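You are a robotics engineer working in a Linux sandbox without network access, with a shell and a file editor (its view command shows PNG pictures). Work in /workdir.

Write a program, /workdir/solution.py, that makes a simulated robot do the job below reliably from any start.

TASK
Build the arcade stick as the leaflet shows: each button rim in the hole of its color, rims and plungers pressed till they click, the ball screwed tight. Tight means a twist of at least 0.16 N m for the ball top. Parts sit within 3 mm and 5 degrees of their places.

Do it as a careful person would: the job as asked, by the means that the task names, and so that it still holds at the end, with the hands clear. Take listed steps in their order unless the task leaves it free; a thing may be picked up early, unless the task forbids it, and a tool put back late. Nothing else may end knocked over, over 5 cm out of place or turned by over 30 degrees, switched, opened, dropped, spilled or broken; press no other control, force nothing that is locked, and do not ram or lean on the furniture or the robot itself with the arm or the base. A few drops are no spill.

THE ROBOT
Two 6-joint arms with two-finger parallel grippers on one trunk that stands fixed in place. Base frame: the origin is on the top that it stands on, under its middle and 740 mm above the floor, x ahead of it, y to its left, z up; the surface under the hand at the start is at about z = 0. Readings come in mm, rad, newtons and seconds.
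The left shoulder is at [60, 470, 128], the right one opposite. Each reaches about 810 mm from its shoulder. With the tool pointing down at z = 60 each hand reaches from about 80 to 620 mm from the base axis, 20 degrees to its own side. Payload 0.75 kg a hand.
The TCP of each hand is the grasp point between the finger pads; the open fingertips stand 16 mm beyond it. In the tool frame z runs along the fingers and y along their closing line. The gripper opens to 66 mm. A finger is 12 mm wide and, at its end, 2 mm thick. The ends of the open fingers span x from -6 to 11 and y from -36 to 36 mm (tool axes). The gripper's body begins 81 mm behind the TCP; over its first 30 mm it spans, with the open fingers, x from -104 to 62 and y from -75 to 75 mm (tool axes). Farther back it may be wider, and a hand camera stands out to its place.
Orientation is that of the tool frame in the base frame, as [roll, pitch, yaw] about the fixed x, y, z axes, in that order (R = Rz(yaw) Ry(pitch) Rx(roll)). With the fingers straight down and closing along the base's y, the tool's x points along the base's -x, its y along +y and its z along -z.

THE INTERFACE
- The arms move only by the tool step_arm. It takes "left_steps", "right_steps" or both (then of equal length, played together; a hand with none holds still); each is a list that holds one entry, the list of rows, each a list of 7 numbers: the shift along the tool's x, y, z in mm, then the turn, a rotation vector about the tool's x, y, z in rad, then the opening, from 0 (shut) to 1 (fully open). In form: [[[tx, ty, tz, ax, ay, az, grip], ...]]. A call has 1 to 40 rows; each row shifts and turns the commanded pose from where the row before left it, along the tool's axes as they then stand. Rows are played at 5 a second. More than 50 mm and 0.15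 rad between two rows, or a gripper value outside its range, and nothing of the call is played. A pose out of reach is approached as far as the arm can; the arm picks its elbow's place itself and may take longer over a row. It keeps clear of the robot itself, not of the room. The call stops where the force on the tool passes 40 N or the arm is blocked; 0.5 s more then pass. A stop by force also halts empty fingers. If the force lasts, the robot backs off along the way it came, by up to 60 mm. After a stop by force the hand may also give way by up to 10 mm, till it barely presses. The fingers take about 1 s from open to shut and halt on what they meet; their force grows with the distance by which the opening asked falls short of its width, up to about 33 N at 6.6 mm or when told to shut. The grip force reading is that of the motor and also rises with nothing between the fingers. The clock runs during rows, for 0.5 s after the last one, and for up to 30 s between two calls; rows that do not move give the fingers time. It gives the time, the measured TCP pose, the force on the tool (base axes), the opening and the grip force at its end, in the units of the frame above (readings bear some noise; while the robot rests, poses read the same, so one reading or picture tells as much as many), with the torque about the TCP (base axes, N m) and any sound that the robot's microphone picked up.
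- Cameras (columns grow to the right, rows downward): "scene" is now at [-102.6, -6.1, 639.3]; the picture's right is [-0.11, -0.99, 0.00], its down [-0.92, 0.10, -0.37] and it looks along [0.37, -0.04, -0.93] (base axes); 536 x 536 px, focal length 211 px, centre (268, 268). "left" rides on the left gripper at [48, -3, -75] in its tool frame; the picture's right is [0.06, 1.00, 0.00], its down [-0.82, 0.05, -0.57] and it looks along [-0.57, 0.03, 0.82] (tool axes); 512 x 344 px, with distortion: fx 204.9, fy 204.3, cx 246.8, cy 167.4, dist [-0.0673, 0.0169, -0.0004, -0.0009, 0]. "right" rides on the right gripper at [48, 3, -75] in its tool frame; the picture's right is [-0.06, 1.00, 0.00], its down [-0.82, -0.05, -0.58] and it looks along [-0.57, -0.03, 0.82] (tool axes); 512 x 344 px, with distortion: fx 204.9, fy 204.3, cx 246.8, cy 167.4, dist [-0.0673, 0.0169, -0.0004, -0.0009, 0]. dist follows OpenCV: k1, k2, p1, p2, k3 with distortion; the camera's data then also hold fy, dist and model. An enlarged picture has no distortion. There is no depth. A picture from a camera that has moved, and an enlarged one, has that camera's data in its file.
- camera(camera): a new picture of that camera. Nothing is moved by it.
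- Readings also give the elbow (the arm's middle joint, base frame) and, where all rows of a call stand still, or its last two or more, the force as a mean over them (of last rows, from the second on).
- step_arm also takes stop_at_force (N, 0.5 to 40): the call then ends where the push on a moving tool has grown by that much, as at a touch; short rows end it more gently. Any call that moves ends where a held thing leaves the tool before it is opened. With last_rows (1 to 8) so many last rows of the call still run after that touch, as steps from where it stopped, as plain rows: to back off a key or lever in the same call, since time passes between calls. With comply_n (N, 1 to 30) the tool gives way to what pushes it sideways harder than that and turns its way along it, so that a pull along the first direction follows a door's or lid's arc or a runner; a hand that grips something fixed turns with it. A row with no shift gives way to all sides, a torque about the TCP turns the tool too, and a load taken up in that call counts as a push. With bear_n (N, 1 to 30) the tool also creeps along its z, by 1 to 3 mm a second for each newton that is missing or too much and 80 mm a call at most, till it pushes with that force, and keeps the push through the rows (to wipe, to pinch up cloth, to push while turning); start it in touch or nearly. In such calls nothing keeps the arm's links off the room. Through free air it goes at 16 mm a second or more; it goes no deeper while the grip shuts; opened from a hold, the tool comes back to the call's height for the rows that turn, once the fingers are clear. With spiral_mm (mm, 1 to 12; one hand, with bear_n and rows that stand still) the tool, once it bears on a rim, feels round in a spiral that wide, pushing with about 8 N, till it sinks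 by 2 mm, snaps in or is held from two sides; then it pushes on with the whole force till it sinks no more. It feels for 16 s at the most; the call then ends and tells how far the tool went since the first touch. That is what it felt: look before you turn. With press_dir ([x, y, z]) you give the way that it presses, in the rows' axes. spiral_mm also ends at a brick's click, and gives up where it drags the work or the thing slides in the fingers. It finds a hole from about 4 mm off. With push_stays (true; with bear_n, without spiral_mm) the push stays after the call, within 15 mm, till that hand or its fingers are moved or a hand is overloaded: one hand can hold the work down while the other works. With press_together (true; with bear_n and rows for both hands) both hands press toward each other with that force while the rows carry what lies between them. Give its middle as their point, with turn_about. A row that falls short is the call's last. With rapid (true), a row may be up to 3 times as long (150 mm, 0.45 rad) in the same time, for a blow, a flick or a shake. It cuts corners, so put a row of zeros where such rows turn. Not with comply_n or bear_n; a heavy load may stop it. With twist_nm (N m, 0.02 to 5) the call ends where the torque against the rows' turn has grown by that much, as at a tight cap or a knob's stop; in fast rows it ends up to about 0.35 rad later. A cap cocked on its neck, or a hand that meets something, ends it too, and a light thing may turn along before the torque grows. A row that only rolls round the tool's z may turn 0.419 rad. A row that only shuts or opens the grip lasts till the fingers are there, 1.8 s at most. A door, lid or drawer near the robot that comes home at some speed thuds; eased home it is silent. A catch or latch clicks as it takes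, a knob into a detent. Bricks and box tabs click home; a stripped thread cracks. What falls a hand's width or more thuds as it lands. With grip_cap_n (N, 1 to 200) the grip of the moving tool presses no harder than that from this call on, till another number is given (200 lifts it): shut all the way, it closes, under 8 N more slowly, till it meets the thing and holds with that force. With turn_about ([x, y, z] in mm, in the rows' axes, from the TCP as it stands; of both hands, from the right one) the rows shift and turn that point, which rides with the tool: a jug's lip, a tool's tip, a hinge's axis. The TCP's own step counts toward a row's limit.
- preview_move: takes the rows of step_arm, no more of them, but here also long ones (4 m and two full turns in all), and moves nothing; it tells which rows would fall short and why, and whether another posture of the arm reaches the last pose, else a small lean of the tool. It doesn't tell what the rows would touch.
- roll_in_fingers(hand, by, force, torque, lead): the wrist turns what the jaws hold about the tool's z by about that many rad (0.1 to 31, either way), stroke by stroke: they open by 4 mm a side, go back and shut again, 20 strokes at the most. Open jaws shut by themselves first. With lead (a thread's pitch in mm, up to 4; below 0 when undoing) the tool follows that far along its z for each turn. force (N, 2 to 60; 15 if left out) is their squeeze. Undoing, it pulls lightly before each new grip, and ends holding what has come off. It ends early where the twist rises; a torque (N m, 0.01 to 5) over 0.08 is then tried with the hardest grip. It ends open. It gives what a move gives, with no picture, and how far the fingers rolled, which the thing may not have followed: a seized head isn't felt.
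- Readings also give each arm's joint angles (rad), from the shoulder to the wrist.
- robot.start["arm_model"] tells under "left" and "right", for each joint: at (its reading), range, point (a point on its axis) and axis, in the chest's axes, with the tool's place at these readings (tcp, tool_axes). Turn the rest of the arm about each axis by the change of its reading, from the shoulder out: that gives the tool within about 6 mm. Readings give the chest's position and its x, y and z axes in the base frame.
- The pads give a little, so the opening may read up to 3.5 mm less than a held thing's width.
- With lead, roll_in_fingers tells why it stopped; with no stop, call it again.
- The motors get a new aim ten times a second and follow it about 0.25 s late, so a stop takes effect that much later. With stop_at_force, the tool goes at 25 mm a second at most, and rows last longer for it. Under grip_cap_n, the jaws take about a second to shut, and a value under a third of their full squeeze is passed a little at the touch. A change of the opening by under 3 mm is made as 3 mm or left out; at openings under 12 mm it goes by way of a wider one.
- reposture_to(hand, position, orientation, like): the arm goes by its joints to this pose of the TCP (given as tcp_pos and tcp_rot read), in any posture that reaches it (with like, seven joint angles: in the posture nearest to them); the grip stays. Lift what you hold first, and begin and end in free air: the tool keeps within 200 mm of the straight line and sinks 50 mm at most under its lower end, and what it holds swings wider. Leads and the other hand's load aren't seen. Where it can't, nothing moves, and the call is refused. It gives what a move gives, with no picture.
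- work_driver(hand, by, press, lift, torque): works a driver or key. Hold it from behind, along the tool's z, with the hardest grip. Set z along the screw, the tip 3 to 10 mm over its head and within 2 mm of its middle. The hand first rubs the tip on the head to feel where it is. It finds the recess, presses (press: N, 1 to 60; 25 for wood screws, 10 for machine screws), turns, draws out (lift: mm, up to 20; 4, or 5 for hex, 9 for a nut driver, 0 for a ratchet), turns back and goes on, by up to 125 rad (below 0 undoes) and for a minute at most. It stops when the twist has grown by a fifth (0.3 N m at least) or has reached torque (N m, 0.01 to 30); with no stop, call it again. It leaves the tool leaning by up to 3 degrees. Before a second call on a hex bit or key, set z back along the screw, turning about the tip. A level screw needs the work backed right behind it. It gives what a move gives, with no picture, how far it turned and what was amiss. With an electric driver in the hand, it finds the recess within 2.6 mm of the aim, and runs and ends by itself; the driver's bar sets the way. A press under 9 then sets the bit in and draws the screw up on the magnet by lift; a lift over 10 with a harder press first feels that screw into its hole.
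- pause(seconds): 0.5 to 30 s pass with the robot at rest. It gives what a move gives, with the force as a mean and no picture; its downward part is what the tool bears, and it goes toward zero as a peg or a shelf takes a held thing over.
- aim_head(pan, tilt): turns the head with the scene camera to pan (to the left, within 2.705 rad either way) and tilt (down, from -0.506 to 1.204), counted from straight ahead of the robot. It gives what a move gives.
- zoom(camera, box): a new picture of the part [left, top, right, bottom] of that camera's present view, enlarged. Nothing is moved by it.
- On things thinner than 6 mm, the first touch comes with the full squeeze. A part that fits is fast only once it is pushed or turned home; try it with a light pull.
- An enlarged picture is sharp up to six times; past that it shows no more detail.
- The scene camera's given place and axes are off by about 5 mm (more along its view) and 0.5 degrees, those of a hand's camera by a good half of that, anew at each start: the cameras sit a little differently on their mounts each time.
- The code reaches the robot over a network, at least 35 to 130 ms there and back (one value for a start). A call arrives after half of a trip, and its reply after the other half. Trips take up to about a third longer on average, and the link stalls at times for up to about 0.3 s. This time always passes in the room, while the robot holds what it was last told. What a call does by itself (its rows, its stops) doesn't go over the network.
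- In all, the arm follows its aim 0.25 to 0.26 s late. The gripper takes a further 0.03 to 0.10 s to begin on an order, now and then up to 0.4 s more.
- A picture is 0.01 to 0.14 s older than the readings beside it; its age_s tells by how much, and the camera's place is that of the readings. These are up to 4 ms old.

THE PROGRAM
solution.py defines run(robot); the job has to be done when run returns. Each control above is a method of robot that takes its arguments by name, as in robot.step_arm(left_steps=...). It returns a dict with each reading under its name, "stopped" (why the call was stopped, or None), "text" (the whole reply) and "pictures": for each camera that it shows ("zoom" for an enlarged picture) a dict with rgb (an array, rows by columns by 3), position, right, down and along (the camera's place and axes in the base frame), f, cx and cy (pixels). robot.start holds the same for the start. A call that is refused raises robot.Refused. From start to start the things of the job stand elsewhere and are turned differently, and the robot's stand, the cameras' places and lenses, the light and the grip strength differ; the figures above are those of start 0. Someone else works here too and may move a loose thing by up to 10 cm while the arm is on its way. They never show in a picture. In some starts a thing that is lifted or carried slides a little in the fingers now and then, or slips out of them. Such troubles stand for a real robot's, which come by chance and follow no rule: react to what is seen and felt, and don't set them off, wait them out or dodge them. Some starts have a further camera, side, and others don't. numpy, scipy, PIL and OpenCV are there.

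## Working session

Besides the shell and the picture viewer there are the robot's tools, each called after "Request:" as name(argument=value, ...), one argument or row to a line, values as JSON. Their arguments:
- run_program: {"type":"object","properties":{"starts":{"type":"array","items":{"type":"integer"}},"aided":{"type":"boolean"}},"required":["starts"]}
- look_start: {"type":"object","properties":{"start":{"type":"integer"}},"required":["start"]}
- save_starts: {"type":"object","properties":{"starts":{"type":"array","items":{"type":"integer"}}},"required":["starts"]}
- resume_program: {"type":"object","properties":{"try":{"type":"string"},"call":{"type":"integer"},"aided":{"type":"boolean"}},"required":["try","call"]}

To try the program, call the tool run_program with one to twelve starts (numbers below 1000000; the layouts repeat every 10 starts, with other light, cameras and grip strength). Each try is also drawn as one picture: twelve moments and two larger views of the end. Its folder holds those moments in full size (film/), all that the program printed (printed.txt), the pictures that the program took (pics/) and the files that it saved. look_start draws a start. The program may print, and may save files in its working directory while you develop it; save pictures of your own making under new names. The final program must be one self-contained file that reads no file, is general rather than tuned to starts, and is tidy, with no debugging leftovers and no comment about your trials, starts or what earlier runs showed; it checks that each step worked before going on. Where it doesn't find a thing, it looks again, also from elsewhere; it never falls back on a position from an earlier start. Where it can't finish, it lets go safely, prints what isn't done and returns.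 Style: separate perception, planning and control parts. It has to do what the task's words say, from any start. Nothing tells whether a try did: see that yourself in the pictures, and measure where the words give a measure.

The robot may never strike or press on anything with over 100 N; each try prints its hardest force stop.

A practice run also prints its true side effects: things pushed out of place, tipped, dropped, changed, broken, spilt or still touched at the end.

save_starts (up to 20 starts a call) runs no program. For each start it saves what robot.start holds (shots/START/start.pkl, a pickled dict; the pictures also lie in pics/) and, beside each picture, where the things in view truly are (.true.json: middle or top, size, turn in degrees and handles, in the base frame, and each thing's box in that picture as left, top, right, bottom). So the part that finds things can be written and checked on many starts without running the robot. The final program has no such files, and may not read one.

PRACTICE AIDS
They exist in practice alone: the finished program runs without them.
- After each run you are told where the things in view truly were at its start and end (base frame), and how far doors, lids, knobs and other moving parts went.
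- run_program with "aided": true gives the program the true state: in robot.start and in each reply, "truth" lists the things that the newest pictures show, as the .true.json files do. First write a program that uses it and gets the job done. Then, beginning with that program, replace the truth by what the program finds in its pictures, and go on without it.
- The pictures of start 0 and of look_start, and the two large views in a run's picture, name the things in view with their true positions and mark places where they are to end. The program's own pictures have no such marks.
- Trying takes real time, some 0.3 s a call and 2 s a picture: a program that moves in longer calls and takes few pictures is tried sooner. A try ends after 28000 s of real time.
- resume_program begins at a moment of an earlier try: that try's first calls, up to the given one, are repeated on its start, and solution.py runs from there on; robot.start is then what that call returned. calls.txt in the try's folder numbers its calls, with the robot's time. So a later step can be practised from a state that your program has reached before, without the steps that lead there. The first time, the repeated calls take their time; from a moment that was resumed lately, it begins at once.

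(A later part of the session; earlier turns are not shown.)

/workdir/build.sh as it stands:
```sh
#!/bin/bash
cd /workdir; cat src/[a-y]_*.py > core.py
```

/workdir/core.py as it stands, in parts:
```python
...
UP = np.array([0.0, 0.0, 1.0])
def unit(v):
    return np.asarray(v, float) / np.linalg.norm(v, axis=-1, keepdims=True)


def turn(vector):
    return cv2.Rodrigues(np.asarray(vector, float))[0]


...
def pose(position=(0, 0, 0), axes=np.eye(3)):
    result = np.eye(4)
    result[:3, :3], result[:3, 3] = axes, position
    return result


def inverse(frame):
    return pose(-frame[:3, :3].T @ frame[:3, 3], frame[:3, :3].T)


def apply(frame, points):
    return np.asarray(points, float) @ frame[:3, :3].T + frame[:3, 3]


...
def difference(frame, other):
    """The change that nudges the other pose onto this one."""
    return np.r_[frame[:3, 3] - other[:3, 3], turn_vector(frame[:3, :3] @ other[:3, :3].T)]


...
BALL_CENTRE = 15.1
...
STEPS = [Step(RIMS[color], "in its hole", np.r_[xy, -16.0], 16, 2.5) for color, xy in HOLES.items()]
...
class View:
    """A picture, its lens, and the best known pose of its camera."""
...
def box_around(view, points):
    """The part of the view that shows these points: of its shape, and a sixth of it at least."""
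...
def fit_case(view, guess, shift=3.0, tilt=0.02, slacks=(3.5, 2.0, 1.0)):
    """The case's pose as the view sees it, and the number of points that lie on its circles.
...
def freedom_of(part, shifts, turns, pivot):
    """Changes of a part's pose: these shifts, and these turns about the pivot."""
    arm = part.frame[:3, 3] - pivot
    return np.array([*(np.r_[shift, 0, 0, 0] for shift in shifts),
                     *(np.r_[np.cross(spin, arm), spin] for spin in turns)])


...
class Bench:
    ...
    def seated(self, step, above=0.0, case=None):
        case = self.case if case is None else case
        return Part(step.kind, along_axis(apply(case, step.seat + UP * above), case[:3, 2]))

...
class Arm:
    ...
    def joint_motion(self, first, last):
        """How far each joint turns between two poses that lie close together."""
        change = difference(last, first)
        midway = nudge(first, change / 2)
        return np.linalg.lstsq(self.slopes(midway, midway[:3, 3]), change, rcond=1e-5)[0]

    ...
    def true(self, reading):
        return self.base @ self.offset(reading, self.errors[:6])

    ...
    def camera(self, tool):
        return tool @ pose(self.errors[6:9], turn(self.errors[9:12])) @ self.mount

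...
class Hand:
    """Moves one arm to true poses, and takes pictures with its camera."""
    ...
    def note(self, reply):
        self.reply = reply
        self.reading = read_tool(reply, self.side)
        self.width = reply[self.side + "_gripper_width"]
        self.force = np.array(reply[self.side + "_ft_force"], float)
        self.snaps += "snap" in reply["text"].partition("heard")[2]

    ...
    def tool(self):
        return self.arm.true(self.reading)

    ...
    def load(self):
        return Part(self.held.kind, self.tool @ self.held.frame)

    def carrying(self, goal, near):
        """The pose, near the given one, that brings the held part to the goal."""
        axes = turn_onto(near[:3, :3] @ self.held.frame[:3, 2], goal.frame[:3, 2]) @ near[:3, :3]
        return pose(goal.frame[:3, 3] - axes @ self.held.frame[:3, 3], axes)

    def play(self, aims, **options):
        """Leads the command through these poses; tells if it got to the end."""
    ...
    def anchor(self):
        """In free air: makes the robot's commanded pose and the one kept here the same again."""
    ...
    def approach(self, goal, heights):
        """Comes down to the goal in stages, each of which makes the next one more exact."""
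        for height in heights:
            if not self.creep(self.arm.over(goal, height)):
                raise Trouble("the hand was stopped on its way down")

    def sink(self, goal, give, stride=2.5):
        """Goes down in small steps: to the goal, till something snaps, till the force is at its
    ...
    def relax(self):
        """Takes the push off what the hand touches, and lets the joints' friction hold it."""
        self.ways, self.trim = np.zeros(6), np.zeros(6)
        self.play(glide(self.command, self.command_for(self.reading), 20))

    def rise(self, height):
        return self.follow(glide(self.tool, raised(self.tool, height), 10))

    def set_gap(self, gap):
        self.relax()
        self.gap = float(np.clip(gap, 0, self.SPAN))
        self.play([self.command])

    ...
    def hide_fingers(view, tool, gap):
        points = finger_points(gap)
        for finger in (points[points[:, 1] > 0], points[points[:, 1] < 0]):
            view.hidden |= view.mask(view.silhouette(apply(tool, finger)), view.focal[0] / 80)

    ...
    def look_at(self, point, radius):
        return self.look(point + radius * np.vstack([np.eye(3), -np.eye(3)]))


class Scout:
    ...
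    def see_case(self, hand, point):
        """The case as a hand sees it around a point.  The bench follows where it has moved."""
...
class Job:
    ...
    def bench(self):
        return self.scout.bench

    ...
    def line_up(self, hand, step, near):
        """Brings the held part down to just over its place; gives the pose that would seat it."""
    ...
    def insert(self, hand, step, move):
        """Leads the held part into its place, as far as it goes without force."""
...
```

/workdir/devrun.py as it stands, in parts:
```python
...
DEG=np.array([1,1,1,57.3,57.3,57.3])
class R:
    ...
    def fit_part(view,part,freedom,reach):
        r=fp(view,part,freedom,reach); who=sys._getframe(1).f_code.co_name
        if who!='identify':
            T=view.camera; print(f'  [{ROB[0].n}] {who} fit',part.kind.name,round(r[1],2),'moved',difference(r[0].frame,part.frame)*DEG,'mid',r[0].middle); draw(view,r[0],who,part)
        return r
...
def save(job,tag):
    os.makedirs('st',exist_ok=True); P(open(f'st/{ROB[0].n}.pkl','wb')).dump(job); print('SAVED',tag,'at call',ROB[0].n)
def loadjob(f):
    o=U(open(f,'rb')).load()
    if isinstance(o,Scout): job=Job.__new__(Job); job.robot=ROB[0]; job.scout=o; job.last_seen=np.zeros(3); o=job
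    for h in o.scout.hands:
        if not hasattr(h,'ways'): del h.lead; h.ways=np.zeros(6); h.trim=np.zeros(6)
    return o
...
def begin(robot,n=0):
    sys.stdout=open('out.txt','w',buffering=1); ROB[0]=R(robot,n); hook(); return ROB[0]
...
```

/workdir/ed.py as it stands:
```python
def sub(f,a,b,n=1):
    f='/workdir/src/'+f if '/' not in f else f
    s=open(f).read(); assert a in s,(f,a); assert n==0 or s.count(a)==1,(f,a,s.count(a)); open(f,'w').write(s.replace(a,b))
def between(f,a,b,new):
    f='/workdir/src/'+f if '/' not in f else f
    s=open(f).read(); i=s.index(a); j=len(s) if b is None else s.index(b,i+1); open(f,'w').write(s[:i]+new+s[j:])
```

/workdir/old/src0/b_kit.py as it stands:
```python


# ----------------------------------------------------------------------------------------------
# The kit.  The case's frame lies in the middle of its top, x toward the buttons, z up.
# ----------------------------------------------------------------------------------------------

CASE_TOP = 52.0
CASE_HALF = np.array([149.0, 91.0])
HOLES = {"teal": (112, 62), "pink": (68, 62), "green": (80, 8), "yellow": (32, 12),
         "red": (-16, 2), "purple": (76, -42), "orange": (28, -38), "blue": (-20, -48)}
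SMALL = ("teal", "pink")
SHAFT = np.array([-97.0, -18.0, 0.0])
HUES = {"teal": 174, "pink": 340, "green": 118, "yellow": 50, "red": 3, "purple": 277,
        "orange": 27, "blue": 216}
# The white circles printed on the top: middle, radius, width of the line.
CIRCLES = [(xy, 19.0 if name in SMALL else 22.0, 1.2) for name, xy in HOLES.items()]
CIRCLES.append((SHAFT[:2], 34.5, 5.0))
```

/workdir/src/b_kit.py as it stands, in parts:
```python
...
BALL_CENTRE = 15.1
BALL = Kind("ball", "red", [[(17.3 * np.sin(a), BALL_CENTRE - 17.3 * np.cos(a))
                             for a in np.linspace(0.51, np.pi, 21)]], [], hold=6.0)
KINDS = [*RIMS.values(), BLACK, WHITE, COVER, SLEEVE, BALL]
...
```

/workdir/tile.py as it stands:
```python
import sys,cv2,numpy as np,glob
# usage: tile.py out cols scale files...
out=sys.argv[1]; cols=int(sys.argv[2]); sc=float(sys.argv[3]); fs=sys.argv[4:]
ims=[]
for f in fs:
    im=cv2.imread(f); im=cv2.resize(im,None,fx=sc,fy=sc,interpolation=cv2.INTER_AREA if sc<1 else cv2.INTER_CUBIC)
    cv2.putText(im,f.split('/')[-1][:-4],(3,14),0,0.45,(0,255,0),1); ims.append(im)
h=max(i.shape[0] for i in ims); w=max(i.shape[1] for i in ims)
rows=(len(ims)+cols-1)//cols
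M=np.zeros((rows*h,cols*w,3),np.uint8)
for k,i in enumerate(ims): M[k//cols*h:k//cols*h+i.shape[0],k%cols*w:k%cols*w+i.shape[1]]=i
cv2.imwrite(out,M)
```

Request:
resume_program(
  try="022_start6",
  call=224,
  aided=true,
)

```text
start 6: the program ran to its end; ended at 338 s after 10 calls; force stops 0; side effects: none; picture: runs/023_start6/film.png
truly, at the start (base frame, mm): arcade stick case middle [341.0, 9.0, 47.0], turned -1.0 degrees; dust cover middle [420.0, -244.0, 15.0], turned -98.0 degrees; shaft sleeve middle [299.0, -402.0, 14.0], turned -11.0 degrees; red button rim middle [461.0, 273.0, 12.0], turned -141.0 degrees; yellow button rim middle [251.0, 161.0, 12.0], turned 136.0 degrees; green button rim middle [427.0, 146.0, 12.0], turned 74.0 degrees; blue button rim middle [238.0, 299.0, 12.0], turned 63.0 degrees; orange button rim middle [477.0, 390.0, 12.0], turned -19.0 degrees; purple button rim middle [154.0, 237.0, 12.0], turned 87.0 degrees; pink button rim middle [302.0, 275.0, 12.0], turned -131.0 degrees; teal button rim middle [174.0, 326.0, 12.0], turned 125.0 degrees; white plunger middle [277.0, -172.0, 11.0], turned -54.0 degrees; white plunger middle [589.0, -363.0, 11.0], turned -162.0 degrees; white plunger middle [515.0, -366.0, 11.0], turned -126.0 degrees; ball top middle [405.0, -142.0, 16.0], turned -112.0 degrees; peg block middle [411.0, -311.0, 11.0], turned -98.0 degrees
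truly, at the end (base frame, mm): arcade stick case middle [341.0, 9.0, 47.0], turned -1.0 degrees; dust cover middle [248.0, -11.0, 54.0], turned -69.0 degrees; shaft sleeve middle [248.0, -11.0, 70.0], turned -87.0 degrees; red button rim middle [461.0, 273.0, 12.0], turned -141.0 degrees; yellow button rim middle [251.0, 161.0, 12.0], turned 136.0 degrees; green button rim middle [427.0, 146.0, 12.0], turned 74.0 degrees; blue button rim middle [238.0, 299.0, 12.0], turned 63.0 degrees; orange button rim middle [477.0, 390.0, 12.0], turned -19.0 degrees; purple button rim middle [154.0, 237.0, 12.0], turned 87.0 degrees; pink button rim middle [302.0, 275.0, 12.0], turned -131.0 degrees; white plunger middle [277.0, -172.0, 11.0], turned -54.0 degrees; white plunger middle [134.0, -117.0, 11.0], turned 176.0 degrees; white plunger middle [220.0, -256.0, 11.0], turned -161.0 degrees; white plunger middle [143.0, 56.0, 11.0], turned -179.0 degrees; small black plunger middle [61.0, -331.0, 9.0], turned 128.0 degrees; small black plunger middle [208.0, -332.0, 9.0], turned -163.0 degrees
```

```bash
cd /workdir && cat runs/023_start6/out.txt
```

```text
lined up [246.7  -9.8 114.3] [  1.1   0.2 -57.3] foot [247.1 -10.4  94.3] w 32.3 F [-0.2 -2.1  4.3] [-0.27, 0.23, -0.07] [1.185, 0.525, 0.0, 1.197, -0.045, 1.454, 0.546] 292.5
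   TRUE  {'name': 'arcade stick case', 'centre': [341.0, 9.0, 47.0], 'yaw': -1.0, 'tilt': 0, 'foot_top_z': [0.0, 94.0]}
   TRUE  {'name': 'shaft sleeve', 'centre': [248.0, -10.0, 70.0], 'yaw': -87.0, 'tilt': 0, 'foot_top_z': [56.0, 84.0]}
   TRUE  {'name': 'ball top', 'centre': [249.0, -11.0, 109.0], 'yaw': -83.0, 'tilt': 1, 'foot_top_z': [92.0, 125.0]}
bear [246.9  -9.1 112.2] [  1.2   0.3 -57.3] foot [247.4  -9.7  92.2] w 32.3 F [-3.4 -9.6  0.1] [0.28, -0.13, -0.02] [1.185, 0.527, 0.0, 1.203, -0.047, 1.445, 0.546] 294.5
   TRUE  {'name': 'arcade stick case', 'centre': [341.0, 9.0, 47.0], 'yaw': -1.0, 'tilt': 0, 'foot_top_z': [0.0, 94.0]}
   TRUE  {'name': 'shaft sleeve', 'centre': [248.0, -11.0, 70.0], 'yaw': -87.0, 'tilt': 0, 'foot_top_z': [56.0, 84.0]}
   TRUE  {'name': 'ball top', 'centre': [249.0, -10.0, 106.0], 'yaw': -82.0, 'tilt': 0, 'foot_top_z': [90.0, 123.0]}
turn [247.1  -8.8 111.6] [  1.2   0.5 -57.3] foot [246.9  -8.9  91.5] w 32.3 F [3.2 6.4 3.8] [-0.83, 0.16, 0.06] [1.185, 0.527, 0.0, 1.204, -0.045, 1.438, 1.728] 296.4
   TRUE  {'name': 'arcade stick case', 'centre': [341.0, 9.0, 47.0], 'yaw': -1.0, 'tilt': 0, 'foot_top_z': [0.0, 94.0]}
   TRUE  {'name': 'shaft sleeve', 'centre': [248.0, -11.0, 70.0], 'yaw': -87.0, 'tilt': 0, 'foot_top_z': [56.0, 84.0]}
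   TRUE  {'name': 'ball top', 'centre': [249.0, -10.0, 106.0], 'yaw': -150.0, 'tilt': 0, 'foot_top_z': [90.0, 122.0]}
turn [247.6  -8.4 111.4] [  1.3   0.6 -57.3] foot [247.5  -7.7  91.3] w 32.1 F [-0.8 -2.2  4.3] [-0.37, -0.06, 0.07] [1.183, 0.525, 0.0, 1.208, -0.047, 1.433, 2.927] 298.3
   TRUE  {'name': 'arcade stick case', 'centre': [341.0, 9.0, 47.0], 'yaw': -1.0, 'tilt': 0, 'foot_top_z': [0.0, 94.0]}
   TRUE  {'name': 'shaft sleeve', 'centre': [248.0, -11.0, 70.0], 'yaw': -87.0, 'tilt': 0, 'foot_top_z': [56.0, 84.0]}
   TRUE  {'name': 'ball top', 'centre': [249.0, -10.0, 106.0], 'yaw': 141.0, 'tilt': 0, 'foot_top_z': [90.0, 122.0]}
SAVED turned at call 232
  [233] roll_in_fingers: the force on the tool changed by as much as was asked; the commanded pose is now the measured one stopped: the force on the tool changed by as much as was asked; the commanded pose is now the measured one | fingers rolled: 0.017 | strokes: 1
roll [247.7  -8.2 152.5] [  0.4  -0.2 -57.3] foot [247.3  -7.7 132.5] w 65.9 F [ -4.1 -10.3  -4.7] [0.38, -0.09, 0.03] [1.182, 0.527, 0.0, 1.065, -0.038, 1.593, 3.0] 337.8
   TRUE  {'name': 'arcade stick case', 'centre': [341.0, 9.0, 47.0], 'yaw': -1.0, 'tilt': 0, 'foot_top_z': [0.0, 94.0]}
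   TRUE  {'name': 'shaft sleeve', 'centre': [248.0, -11.0, 70.0], 'yaw': -87.0, 'tilt': 0, 'foot_top_z': [56.0, 84.0]}
```

```bash
cd /workdir && python3 tile.py a.png 3 0.8 $(ls runs/023_start6/pics/*zoom*.png | tail -5) ; ls runs/023_start6/film; python3 tile.py b.png 4 0.6 $(ls runs/023_start6/film/*.png | tail -8)
```

```text
00_184s.png
01_194s.png
02_204s.png
03_215s.png
04_231s.png
05_244s.png
06_244s.png
07_257s.png
08_273s.png
09_287s.png
10_338s.png
11_338s.png
```

View /workdir/a.png

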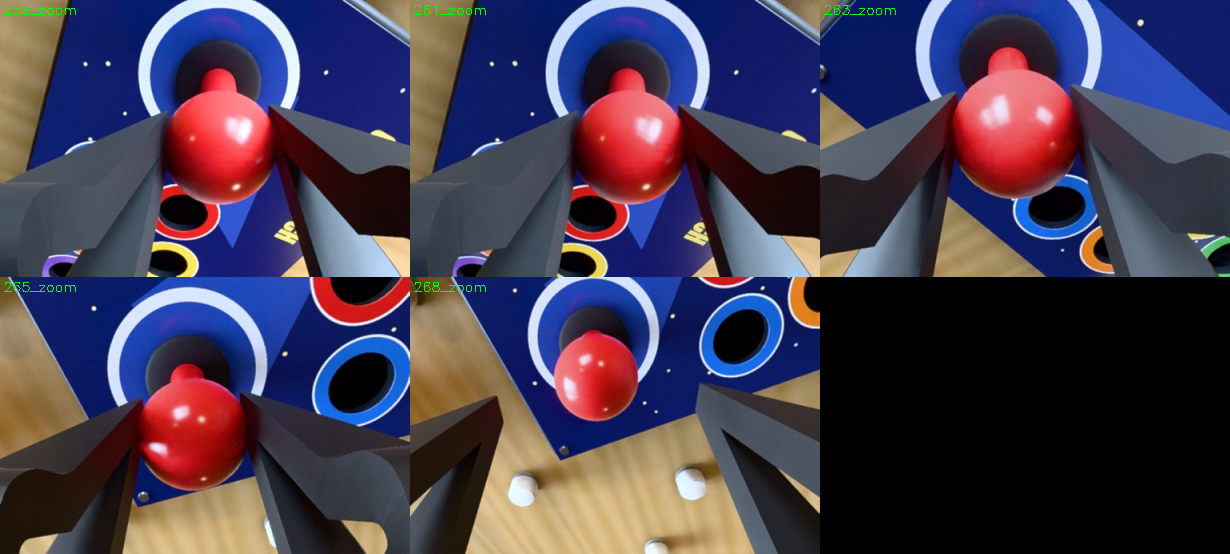

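View /workdir/runs/023_start6/film.png

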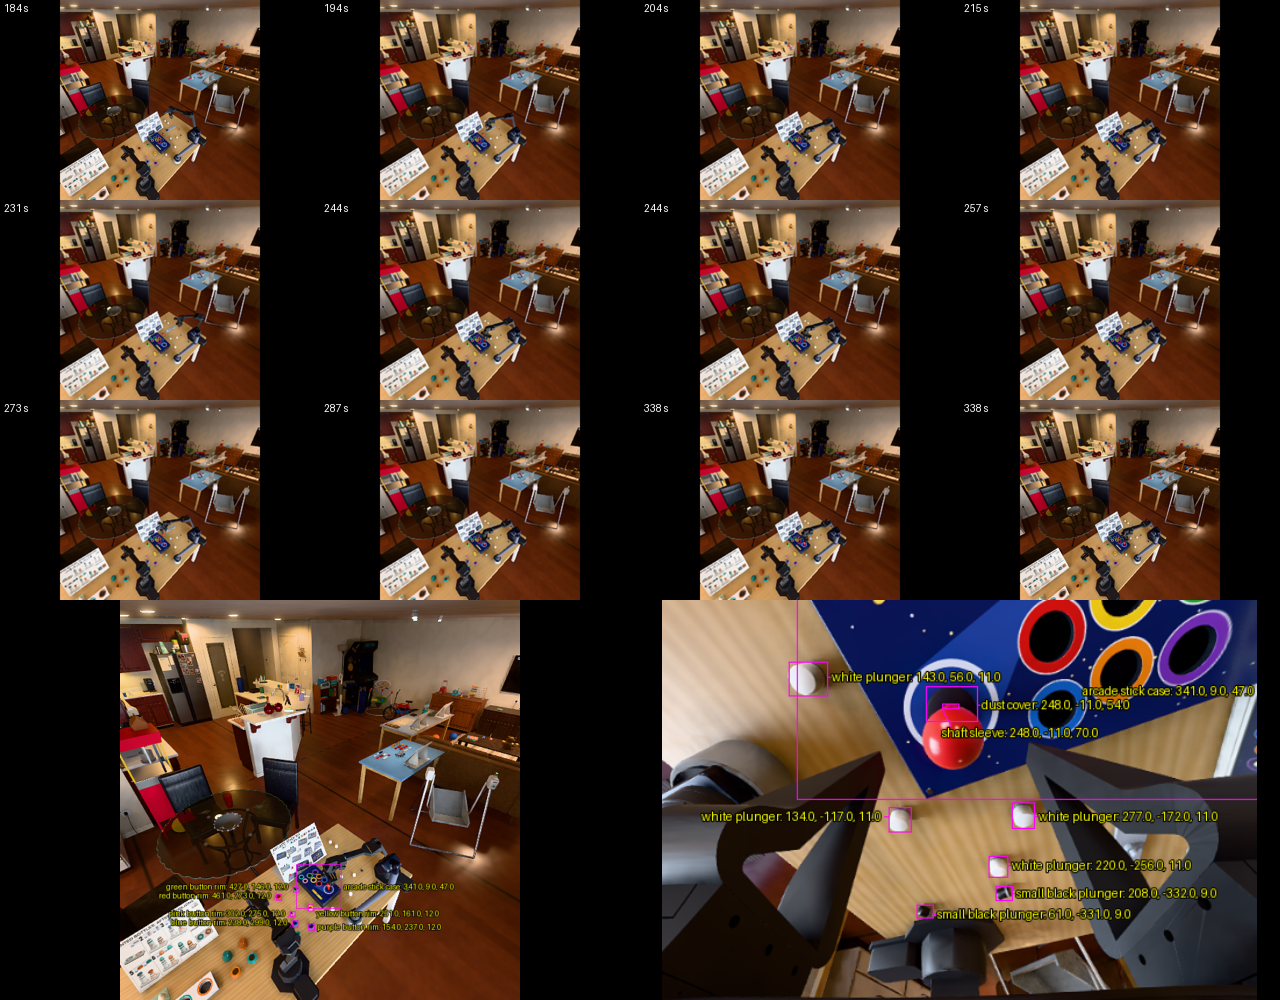

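```bash
cd /workdir && cat > t_ball2.py <<'E'
from devrun import *
import json,glob
from PIL import Image
from scipy.optimize import least_squares
np.set_printoptions(precision=2)
job=loadjob('runs/023_start6/st/232.pkl'); hand=job.scout.hands[1]; arm=hand.arm
def loadpic(f,gap):
    d=json.load(open(f[:-4]+'.json')); d['rgb']=np.array(Image.open(f)); d={k:(np.array(v) if isinstance(v,list) else v) for k,v in d.items()}
    v=View(d); v.reading=v.camera@inverse(arm.mount); v.camera=arm.camera(arm.true(v.reading)); Hand.hide_fingers(v,arm.true(v.reading),gap); return v
rays=[]
for n,gap in ((259,32),(261,32),(263,32),(265,32),(268,66)):
    v=loadpic(f'runs/023_start6/pics/{n}_zoom.png',gap)
    case,cnt=fit_case(v,job.bench.case,2,0.008,slacks=(4.5,3,2,1))
    g=job.bench.seated(STEPS[-1],8,case)
    p,sh=fit_part(v,g,freedom_of(g,np.eye(3)*2,[],g.middle),4)
    c=apply(inverse(case),apply(p.frame,UP*BALL_CENTRE)); e=apply(inverse(case),v.camera[:3,3])
    print(n,cnt,difference(case,job.bench.case)*DEG,'ball',c,sh,'eye',e, 'dist',np.linalg.norm(c-e))
    rays.append((e,c))
A=sum(np.eye(3)-np.outer(unit(c-e),unit(c-e)) for e,c in rays[1:]); b=sum((np.eye(3)-np.outer(unit(c-e),unit(c-e)))@e for e,c in rays[1:])
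x=np.linalg.solve(A,b); print(x,[ (round(17.3*np.linalg.norm(x-e)/np.linalg.norm(c-e),2), np.linalg.norm(np.cross(x-e,unit(c-e))).round(2)) for e,c in rays])
E
python3 t_ball2.py
```

```text
259 104 [-0.22  0.11 -0.12  0.11  0.14  0.  ] ball [-96.81 -19.17  57.58] 0.9215686274509803 eye [-141.81  -46.17  143.05] dist 100.29563007130012
261 103 [-0.41 -0.23 -0.17  0.12  0.13  0.08] ball [-96.61 -18.38  55.55] 0.8627450980392157 eye [-141.81  -45.51  140.82] dist 100.24231306276405
263 89 [-0.54 -0.06  0.24  0.19  0.1   0.03] ball [-96.63 -17.65  55.31] 0.8679245283018868 eye [-139.78   11.58  140.71] dist 100.04009893726158
265 105 [-0.85 -0.02 -0.06  0.04  0.04 -0.09] ball [-96.02 -18.09  53.21] 0.9056603773584906 eye [-85.16  30.55 142.2 ] dist 101.99959224975015
268 114 [-0.49  0.42 -0.11 -0.09  0.14  0.03] ball [-95.84 -17.35  56.61] 0.8888888888888888 eye [-80.63  29.97 182.67] dist 135.4988355132578
[-96.   -17.97  54.15] [(np.float64(17.92), np.float64(0.91)), (np.float64(17.57), np.float64(0.12)), (np.float64(17.54), np.float64(0.08)), (np.float64(17.15), np.float64(0.36)), (np.float64(17.62), np.float64(0.31))]
```

```bash
cd /workdir && tail -12 runs/023_start6/calls.txt; python3 - <<'E'
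from ed import *
sub('b_kit.py','17.3 * np.sin(a), BALL_CENTRE - 17.3 * np.cos(a))','17.5 * np.sin(a), BALL_CENTRE - 17.5 * np.cos(a))')
sub('b_kit.py','np.linspace(0.51, np.pi, 21)','np.linspace(0.53, np.pi, 21)')
E
./build.sh; cat > solution.py <<'E'
import sys; sys.path.insert(0,'/workdir')
from devrun import *
STATE='runs/022_start6/st/224.pkl'
def tr(rep,tag=''):
    for t in rep.get('truth',[]):
        if any(k in t['name'] for k in ('ball',)): print('   TRUE',tag,{k:v for k,v in t.items() if k not in('box','size')})
def show(r,hand,tag):
    print(tag,hand.tool[:3,3],hand.tool[:3,2]*57.3,'w',hand.width,'F',hand.force,hand.reply[hand.side+'_ft_torque'],hand.reply[hand.side+'_joint angles'],hand.reply['time'])
    hand.lens.camera=hand.arm.camera(hand.tool)
    tr(r.zoom(camera=hand.side,box=box_around(hand.lens,np.array([247,-9,104])+25*np.vstack([np.eye(3),-np.eye(3)]))))
def run(robot):
    r=begin(robot,228)
    try:
        job=loadjob('/workdir/'+STATE); step=STEPS[-1]; hand=job.scout.hands[1]
        for by in (1.0,2.6,6,31,31,31):
            hand.note(r.roll_in_fingers(hand=hand.side,by=by,lead=1.0,torque=0.2)); show(r,hand,'roll')
            if 'twist' in hand.reply['text'] or hand.reply['stopped']: break
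    except Exception: traceback.print_exc(file=sys.stdout)
E
```

```text
223 290.6 s step_arm
224 291.4 s step_arm
225 292.5 s pause
226 292.6 s zoom
227 294.5 s step_arm
228 294.6 s zoom
229 296.4 s step_arm
230 296.5 s zoom
231 298.3 s step_arm
232 298.4 s zoom
233 337.8 s roll_in_fingers
234 338.0 s zoom
```

Request:
resume_program(
  try="023_start6",
  call=228,
  aided=true,
)

```text
start 6: the program ran to its end; ended at 335 s after 4 calls; force stops 0; side effects: wa ball is still touched; picture: runs/024_start6/film.png
truly, at the start (base frame, mm): arcade stick case middle [341.0, 9.0, 47.0], turned -1.0 degrees; dust cover middle [420.0, -244.0, 15.0], turned -98.0 degrees; shaft sleeve middle [299.0, -402.0, 14.0], turned -11.0 degrees; red button rim middle [461.0, 273.0, 12.0], turned -141.0 degrees; yellow button rim middle [251.0, 161.0, 12.0], turned 136.0 degrees; green button rim middle [427.0, 146.0, 12.0], turned 74.0 degrees; blue button rim middle [238.0, 299.0, 12.0], turned 63.0 degrees; orange button rim middle [477.0, 390.0, 12.0], turned -19.0 degrees; purple button rim middle [154.0, 237.0, 12.0], turned 87.0 degrees; pink button rim middle [302.0, 275.0, 12.0], turned -131.0 degrees; teal button rim middle [174.0, 326.0, 12.0], turned 125.0 degrees; white plunger middle [277.0, -172.0, 11.0], turned -54.0 degrees; white plunger middle [589.0, -363.0, 11.0], turned -162.0 degrees; white plunger middle [515.0, -366.0, 11.0], turned -126.0 degrees; ball top middle [405.0, -142.0, 16.0], turned -112.0 degrees; peg block middle [411.0, -311.0, 11.0], turned -98.0 degrees
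truly, at the end (base frame, mm): arcade stick case middle [341.0, 9.0, 47.0], turned -1.0 degrees; dust cover middle [248.0, -11.0, 54.0], turned -69.0 degrees; shaft sleeve middle [248.0, -11.0, 70.0], turned -87.0 degrees; red button rim middle [461.0, 273.0, 12.0], turned -141.0 degrees; yellow button rim middle [251.0, 161.0, 12.0], turned 136.0 degrees; green button rim middle [427.0, 146.0, 12.0], turned 74.0 degrees; blue button rim middle [238.0, 299.0, 12.0], turned 63.0 degrees; orange button rim middle [477.0, 390.0, 12.0], turned -19.0 degrees; purple button rim middle [154.0, 237.0, 12.0], turned 87.0 degrees; pink button rim middle [302.0, 275.0, 12.0], turned -131.0 degrees; white plunger middle [277.0, -172.0, 11.0], turned -54.0 degrees; white plunger middle [220.0, -256.0, 11.0], turned -161.0 degrees; white plunger middle [143.0, 56.0, 11.0], turned -179.0 degrees; small black plunger middle [208.0, -332.0, 9.0], turned -163.0 degrees; ball top middle [249.0, -10.0, 106.0], turned 119.0 degrees; orange bottle hood middle [360.0, 600.0, 24.0], turned -90.0 degrees
```

```bash
cd /workdir && cat runs/024_start6/out.txt
```

```text
  [229] roll_in_fingers:  fingers rolled: 0.995 | strokes: 1
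roll [245.8  -9.2 110.2] [  0.8   0.3 -57.3] w 50.4 F [-0.1  1.7  3. ] [-0.2, -0.01, 0.04] [1.185, 0.529, 0.0, 1.206, -0.042, 1.442, 1.534] 300.7
   TRUE  {'name': 'ball top', 'centre': [249.0, -10.0, 106.0], 'yaw': -139.0, 'tilt': 0, 'foot_top_z': [90.0, 122.0]}
  [231] roll_in_fingers: the arm has no room for the strokes fingers rolled: 1.798 | strokes: 4 | stopped: the arm has no room for the strokes
roll [247.4 -10.2 107.6] [  0.7  -0.  -57.3] w 31.9 F [-0.3 -3.8 -0.2] [0.21, -0.17, 0.06] [1.182, 0.532, 0.0, 1.208, -0.042, 1.44, 2.578] 334.9
   TRUE  {'name': 'ball top', 'centre': [249.0, -10.0, 106.0], 'yaw': 119.0, 'tilt': 0, 'foot_top_z': [90.0, 122.0]}
```

```bash
cd /workdir && cat > solution.py <<'E'
import sys; sys.path.insert(0,'/workdir')
from devrun import *
STATE='runs/022_start6/st/216.pkl'
def tr(rep,tag=''):
    for t in rep.get('truth',[]):
        if any(k in t['name'] for k in ('ball',)): print('   TRUE',tag,{k:v for k,v in t.items() if k not in('box','size','name')})
def show(r,hand,tag,pic=True):
    print(tag,hand.tool[:3,3],hand.tool[:3,2]*57.3,'w',hand.width,'F',hand.force,hand.reply[hand.side+'_ft_torque'],'roll',hand.reply[hand.side+'_joint angles'][-1],hand.reply['time'])
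    hand.lens.camera=hand.arm.camera(hand.tool)
    if pic: tr(r.zoom(camera=hand.side,box=box_around(hand.lens,np.array([247,-9,104])+25*np.vstack([np.eye(3),-np.eye(3)]))))
def roll(hand,to,pace,**o):
    by=to-hand.reply[hand.side+'_joint angles'][-1]; n=int(abs(by)/pace)+1
    return hand.play([hand.command@pose((0,0,0),turn([0,0,by*i/n])) for i in range(1,n+1)],**o)
def run(robot):
    r=begin(robot,216)
    try:
        job=loadjob('/workdir/'+STATE); step=STEPS[-1]; hand=job.scout.hands[1]
        near=hand.carrying(job.bench.seated(step),hand.tool)
        seat=job.line_up(hand,step,near)
        for off in ((1.2,0),(-1.2,0),(0,2.0),(0,-2.0),(0,0)):
            s=pose([*off,0])@seat
            hand.relax(); hand.rise(22); hand.approach(s,np.array([22,17,13,11])+1.0)
            rest=hand.sink(s,4); print('OFFSET',off,'rest',rest,'foot',hand.load.frame[:3,3]); show(r,hand,'sunk')
        save(job,'sunk')
        roll(hand,2.6,0.2,twist_nm=0.1); show(r,hand,'first')
        for k in range(14):
            hand.set_gap(43); roll(hand,-2.6,0.4); show(r,hand,'back',False); hand.set_gap(0)
            ok=roll(hand,2.6,0.2,twist_nm=0.1); show(r,hand,'stroke')
            if not ok: break
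        save(job,'down')
    except Exception: traceback.print_exc(file=sys.stdout)
E
```

```text
(no output)
```

Request:
resume_program(
  try="022_start6",
  call=216,
  aided=true,
)

```text
start 6: the program ran to its end; ended at 461 s after 117 calls; force stops 0; side effects: wa ball is still touched; picture: runs/025_start6/film.png
truly, at the start (base frame, mm): arcade stick case middle [341.0, 9.0, 47.0], turned -1.0 degrees; dust cover middle [420.0, -244.0, 15.0], turned -98.0 degrees; shaft sleeve middle [299.0, -402.0, 14.0], turned -11.0 degrees; red button rim middle [461.0, 273.0, 12.0], turned -141.0 degrees; yellow button rim middle [251.0, 161.0, 12.0], turned 136.0 degrees; green button rim middle [427.0, 146.0, 12.0], turned 74.0 degrees; blue button rim middle [238.0, 299.0, 12.0], turned 63.0 degrees; orange button rim middle [477.0, 390.0, 12.0], turned -19.0 degrees; purple button rim middle [154.0, 237.0, 12.0], turned 87.0 degrees; pink button rim middle [302.0, 275.0, 12.0], turned -131.0 degrees; teal button rim middle [174.0, 326.0, 12.0], turned 125.0 degrees; white plunger middle [277.0, -172.0, 11.0], turned -54.0 degrees; white plunger middle [589.0, -363.0, 11.0], turned -162.0 degrees; white plunger middle [515.0, -366.0, 11.0], turned -126.0 degrees; ball top middle [405.0, -142.0, 16.0], turned -112.0 degrees; peg block middle [411.0, -311.0, 11.0], turned -98.0 degrees
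truly, at the end (base frame, mm): arcade stick case middle [338.0, 1.0, 47.0], turned 2.0 degrees; dust cover middle [246.0, -23.0, 54.0], turned -66.0 degrees; shaft sleeve middle [246.0, -23.0, 69.0], turned -84.0 degrees; red button rim middle [461.0, 273.0, 12.0], turned -141.0 degrees; yellow button rim middle [251.0, 161.0, 12.0], turned 136.0 degrees; green button rim middle [427.0, 146.0, 12.0], turned 74.0 degrees; blue button rim middle [238.0, 299.0, 12.0], turned 63.0 degrees; orange button rim middle [477.0, 390.0, 12.0], turned -19.0 degrees; purple button rim middle [154.0, 237.0, 12.0], turned 87.0 degrees; pink button rim middle [302.0, 275.0, 12.0], turned -131.0 degrees; white plunger middle [277.0, -172.0, 11.0], turned -54.0 degrees; white plunger middle [134.0, -117.0, 11.0], turned 176.0 degrees; white plunger middle [220.0, -256.0, 11.0], turned -161.0 degrees; small black plunger middle [208.0, -332.0, 9.0], turned -163.0 degrees; ball top middle [247.0, -22.0, 100.0], turned 24.0 degrees; orange bottle hood middle [360.0, 600.0, 24.0], turned -90.0 degrees
```

```bash
cd /workdir && grep -v 'creep\|rise\| gap' runs/025_start6/out.txt
```

```text
  [217] see_held fit ball 0.98 moved [ 0.4 -0.6 -0.3  0.   0.   0. ] mid [244.9 -12.2 139.6]
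   held [-0.  -0.7 21.3] [ -0.8  -0.  -57.3] w 32.3
  [218] case 75 moved [ 0.3 -0.2  0.1  0.3  0.1  0.1]
  [221] see_held fit ball 1.0 moved [-0.3  0.2  0.3  0.   0.   0. ] mid [246.5 -10.  118.3]
   held [ 0.1 -0.4 21. ] [ -0.8  -0.  -57.3] w 32.3
  [222] case 99 moved [-0.2  0.1  0.   0.1  0.1  0. ]
   [234] sink rest 8.0
OFFSET (1.2, 0) rest 8.04171556080766 foot [247.6  -9.3  91.3]
sunk [247.3  -9.2 112.3] [  0.4   0.7 -57.3] w 32.1 F [-6.  -9.3  9.9] [-0.06, -0.06, -0.05] roll 0.536 300.2
   TRUE  {'centre': [249.0, -10.0, 106.0], 'yaw': -82.0, 'tilt': 0, 'foot_top_z': [90.0, 123.0]}
   [245] sink rest 8.1
OFFSET (-1.2, 0) rest 8.143553680193378 foot [247.5  -9.6  91.4]
sunk [247.1  -9.5 112.4] [  0.9   0.8 -57.3] w 32.1 F [ -2.7 -13.    5.7] [0.26, -0.31, 0.04] roll 0.539 309.6
   TRUE  {'centre': [249.0, -10.0, 106.0], 'yaw': -82.0, 'tilt': 0, 'foot_top_z': [90.0, 123.0]}
   [254] sink rest 10.4
OFFSET (0, 2.0) rest 10.402391283543906 foot [247.5  -8.6  93.6]
sunk [246.9  -8.4 114.7] [  1.1   0.5 -57.3] w 32.1 F [ -5.1 -14.5   4.5] [0.28, 0.02, 0.05] roll 0.541 317.3
   TRUE  {'centre': [249.0, -9.0, 109.0], 'yaw': -82.0, 'tilt': 0, 'foot_top_z': [92.0, 125.0]}
   [263] sink rest 11.9
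OFFSET (0, -2.0) rest 11.89893805125672 foot [248.  -11.1  95.1]
sunk [247.8 -11.1 116.2] [  0.2   1.  -57.3] w 32.1 F [ 4.1 10.1 16.4] [-0.32, 0.16, -0.06] roll 0.532 325.0
   TRUE  {'centre': [249.0, -12.0, 110.0], 'yaw': -82.0, 'tilt': 1, 'foot_top_z': [94.0, 127.0]}
   [274] sink rest 8.2
OFFSET (0, 0) rest 8.22366428379496 foot [247.2  -9.   91.4]
sunk [246.6  -8.8 112.5] [  1.1   0.7 -57.3] w 32.1 F [-3.1 -9.7  7.5] [0.3, -0.08, 0.02] roll 0.541 334.4
   TRUE  {'centre': [248.0, -10.0, 106.0], 'yaw': -81.0, 'tilt': 0, 'foot_top_z': [90.0, 123.0]}
SAVED sunk at call 275
first [247.2  -8.2 111.6] [  1.2   0.6 -57.3] w 32.1 F [ 2.   4.4 13.1] [-0.43, 0.23, 0.05] roll 2.592 339.3
   TRUE  {'centre': [248.0, -10.0, 106.0], 'yaw': 162.0, 'tilt': 0, 'foot_top_z': [90.0, 122.0]}
back [246.6  -8.9 112.4] [  1.    0.5 -57.3] w 43.0 F [-0.1  0.3 -1. ] [0.07, 0.0, -0.03] roll -2.587 344.5
stroke [247.1 -10.2 112.3] [  1.    0.3 -57.3] w 32.5 F [0.7 3.2 0. ] [0.04, 0.04, 0.08] roll 2.588 355.8
   TRUE  {'centre': [248.0, -10.0, 105.0], 'yaw': -135.0, 'tilt': 0, 'foot_top_z': [89.0, 122.0]}
back [247.4 -10.5 113.2] [  0.9   0.2 -57.3] w 42.4 F [3.8 7.5 1.9] [-0.29, 0.2, -0.05] roll -2.587 361.1
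stroke [247.  -10.9 113.6] [  0.9   0.  -57.3] w 31.7 F [-0.8 -3.4  0.6] [0.09, -0.05, 0.08] roll 2.59 370.3
   TRUE  {'centre': [248.0, -11.0, 104.0], 'yaw': -71.0, 'tilt': 0, 'foot_top_z': [88.0, 121.0]}
back [247.1 -11.7 114.2] [  0.8  -0.1 -57.3] w 42.8 F [ 0.2 -0.6 -2.9] [0.2, 0.02, -0.04] roll -2.59 375.6
stroke [246.5 -12.7 114. ] [  0.7  -0.5 -57.3] w 32.1 F [-0.4 -0.3  0. ] [0.1, 0.11, 0.11] roll 2.59 383.2
   TRUE  {'centre': [248.0, -13.0, 104.0], 'yaw': -9.0, 'tilt': 0, 'foot_top_z': [87.0, 120.0]}
back [246.4 -13.1 114.8] [  0.6  -0.6 -57.3] w 43.0 F [ 2.3  3.  -0.2] [-0.07, 0.04, -0.02] roll -2.592 388.4
stroke [246.2 -16.  114.8] [  0.   -1.3 -57.3] w 32.1 F [2.7 5.8 4. ] [0.05, 0.53, 0.05] roll 2.587 399.7
   TRUE  {'centre': [247.0, -16.0, 103.0], 'yaw': 55.0, 'tilt': 0, 'foot_top_z': [86.0, 119.0]}
back [246.8 -16.1 117. ] [  0.1  -1.2 -57.3] w 43.0 F [-0.4  1.1 -0.4] [-0.1, -0.08, -0.01] roll -2.587 405.2
stroke [245.8 -16.6 116.9] [ -0.3  -1.2 -57.3] w 32.3 F [0.3 0.  0.1] [0.17, 0.39, 0.03] roll 2.592 415.5
   TRUE  {'centre': [247.0, -17.0, 102.0], 'yaw': 119.0, 'tilt': 0, 'foot_top_z': [86.0, 118.0]}
back [246.  -16.6 117.2] [ -0.4  -1.2 -57.3] w 43.5 F [-0.5 -1.8 -2.7] [0.2, 0.0, -0.02] roll -2.59 420.6
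stroke [245.6 -16.5 117. ] [ -0.7  -1.2 -57.3] w 32.5 F [2.6 6.2 0.1] [-0.27, 0.35, 0.05] roll 2.588 431.0
   TRUE  {'centre': [247.0, -17.0, 101.0], 'yaw': -178.0, 'tilt': 0, 'foot_top_z': [85.0, 117.0]}
back [245.4 -17.5 117.5] [ -0.8  -1.3 -57.3] w 43.5 F [1.  2.8 0.1] [-0.16, 0.0, -0.01] roll -2.59 436.2
stroke [245.8 -19.5 117.3] [ -1.1  -1.8 -57.3] w 32.3 F [3.4 4.  3. ] [-0.04, 0.37, 0.06] roll 2.588 447.2
   TRUE  {'centre': [247.0, -19.0, 100.0], 'yaw': -113.0, 'tilt': 0, 'foot_top_z': [84.0, 117.0]}
back [245.8 -19.9 118.5] [ -1.1  -1.8 -57.3] w 43.5 F [2.8 6.7 1.1] [-0.27, 0.2, -0.03] roll -2.592 452.5
  [332] step_arm: stopped in row 21 (right hand): the torque grew by the amount asked; the commanded pose is now the measured one stopped in row 21 (right hand): the torque grew by the amount asked; the commanded pose is now the measured one
stroke [247.5 -21.  119.5] [ -1.1  -2.  -57.3] w 31.1 F [0.7 3.1 2.3] [-0.53, 0.16, -0.24] roll 1.424 461.0
   TRUE  {'centre': [247.0, -22.0, 100.0], 'yaw': 24.0, 'tilt': 0, 'foot_top_z': [83.0, 116.0]}
SAVED down at call 333
```

```bash
cd /workdir && cat > solution.py <<'E'
import sys; sys.path.insert(0,'/workdir')
from devrun import *
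STATE='runs/025_start6/st/333.pkl'
def tr(rep,tag=''):
    for t in rep.get('truth',[]):
        if any(k in t['name'] for k in ('ball','case')): print('   TRUE',tag,{k:v for k,v in t.items() if k not in('box','size','name')})
def show(r,hand,tag,pic=True):
    print(tag,hand.tool[:3,3],'w',hand.width,hand.reply[hand.side+'_grip_force'],'tq',hand.reply[hand.side+'_ft_torque'],'roll',hand.reply[hand.side+'_joint angles'][-1],'lag',round(hand.arm.joint_motion(hand.reading,hand.command)[5],3))
    hand.lens.camera=hand.arm.camera(hand.tool)
    if pic: tr(r.zoom(camera=hand.side,box=box_around(hand.lens,np.array([247,-20,104])+25*np.vstack([np.eye(3),-np.eye(3)]))))
def roll(hand,by,pace,**o):
    n=int(abs(by)/pace)+1
    return hand.play([hand.command@pose((0,0,0),turn([0,0,by*i/n])) for i in range(1,n+1)],**o)
def run(robot):
    r=begin(robot,333)
    try:
        job=loadjob('/workdir/'+STATE); step=STEPS[-1]; hand=job.scout.hands[1]
        held=hand.held
        hand.set_gap(50); roll(hand,-2.5,0.4); hand.rise(15); hand.anchor()
        job.bench.case=pose([-2,-8,0])@job.bench.case@pose((0,0,0),turn(UP*0.05))
        for k in range(2): case=job.scout.see_case(hand,job.bench.seated(step).frame[:3,3])
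        g=job.bench.seated(step,0,case); v=hand.look_at(g.middle,30)
        p,sh=fit_part(v,g,freedom_of(g,[0.5*case[:3,0],0.5*case[:3,1],4*UP],[],g.middle),5); print('ball foot',apply(inverse(case),p.frame[:3,3]),sh)
        hand.approach(hand.carrying(g,hand.tool),(16,8,3,0)); hand.set_gap(0); show(r,hand,'grip')
        for k in range(45):
            roll(hand,0.02,0.05); show(r,hand,'step',k%5==4)
            if 'heard' in hand.reply['text']: print(hand.reply['text'][-200:])
    except Exception: traceback.print_exc(file=sys.stdout)
E
```

```text
(no output)
```

Request:
resume_program(
  try="025_start6",
  call=333,
  aided=true,
)

```text
start 6: the program ran to its end; ended at 512 s after 69 calls; force stops 0; side effects: wa ball is still touched; picture: runs/026_start6/film.png
truly, at the start (base frame, mm): arcade stick case middle [341.0, 9.0, 47.0], turned -1.0 degrees; dust cover middle [420.0, -244.0, 15.0], turned -98.0 degrees; shaft sleeve middle [299.0, -402.0, 14.0], turned -11.0 degrees; red button rim middle [461.0, 273.0, 12.0], turned -141.0 degrees; yellow button rim middle [251.0, 161.0, 12.0], turned 136.0 degrees; green button rim middle [427.0, 146.0, 12.0], turned 74.0 degrees; blue button rim middle [238.0, 299.0, 12.0], turned 63.0 degrees; orange button rim middle [477.0, 390.0, 12.0], turned -19.0 degrees; purple button rim middle [154.0, 237.0, 12.0], turned 87.0 degrees; pink button rim middle [302.0, 275.0, 12.0], turned -131.0 degrees; teal button rim middle [174.0, 326.0, 12.0], turned 125.0 degrees; white plunger middle [277.0, -172.0, 11.0], turned -54.0 degrees; white plunger middle [589.0, -363.0, 11.0], turned -162.0 degrees; white plunger middle [515.0, -366.0, 11.0], turned -126.0 degrees; ball top middle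 [405.0, -142.0, 16.0], turned -112.0 degrees; peg block middle [411.0, -311.0, 11.0], turned -98.0 degrees
truly, at the end (base frame, mm): arcade stick case middle [337.0, 1.0, 47.0], turned 2.0 degrees; dust cover middle [246.0, -23.0, 54.0], turned -66.0 degrees; shaft sleeve middle [246.0, -23.0, 69.0], turned -85.0 degrees; red button rim middle [461.0, 273.0, 12.0], turned -141.0 degrees; yellow button rim middle [251.0, 161.0, 12.0], turned 136.0 degrees; green button rim middle [427.0, 146.0, 12.0], turned 74.0 degrees; blue button rim middle [238.0, 299.0, 12.0], turned 63.0 degrees; orange button rim middle [477.0, 390.0, 12.0], turned -19.0 degrees; purple button rim middle [154.0, 237.0, 12.0], turned 87.0 degrees; pink button rim middle [302.0, 275.0, 12.0], turned -131.0 degrees; white plunger middle [143.0, 56.0, 11.0], turned -179.0 degrees; ball top middle [246.0, -22.0, 100.0], turned -11.0 degrees; orange bottle hood middle [360.0, 600.0, 24.0], turned -90.0 degrees; teal bottle collar middle [255.0, 600.0, 10.0], turned -90.0 degrees; teal bottle hood middle [360.0, 700.0, 24.0], turned -90.0 degrees; orange bottle collar middle [255.0, 700.0, 10.0], turned -90.0 degrees
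```

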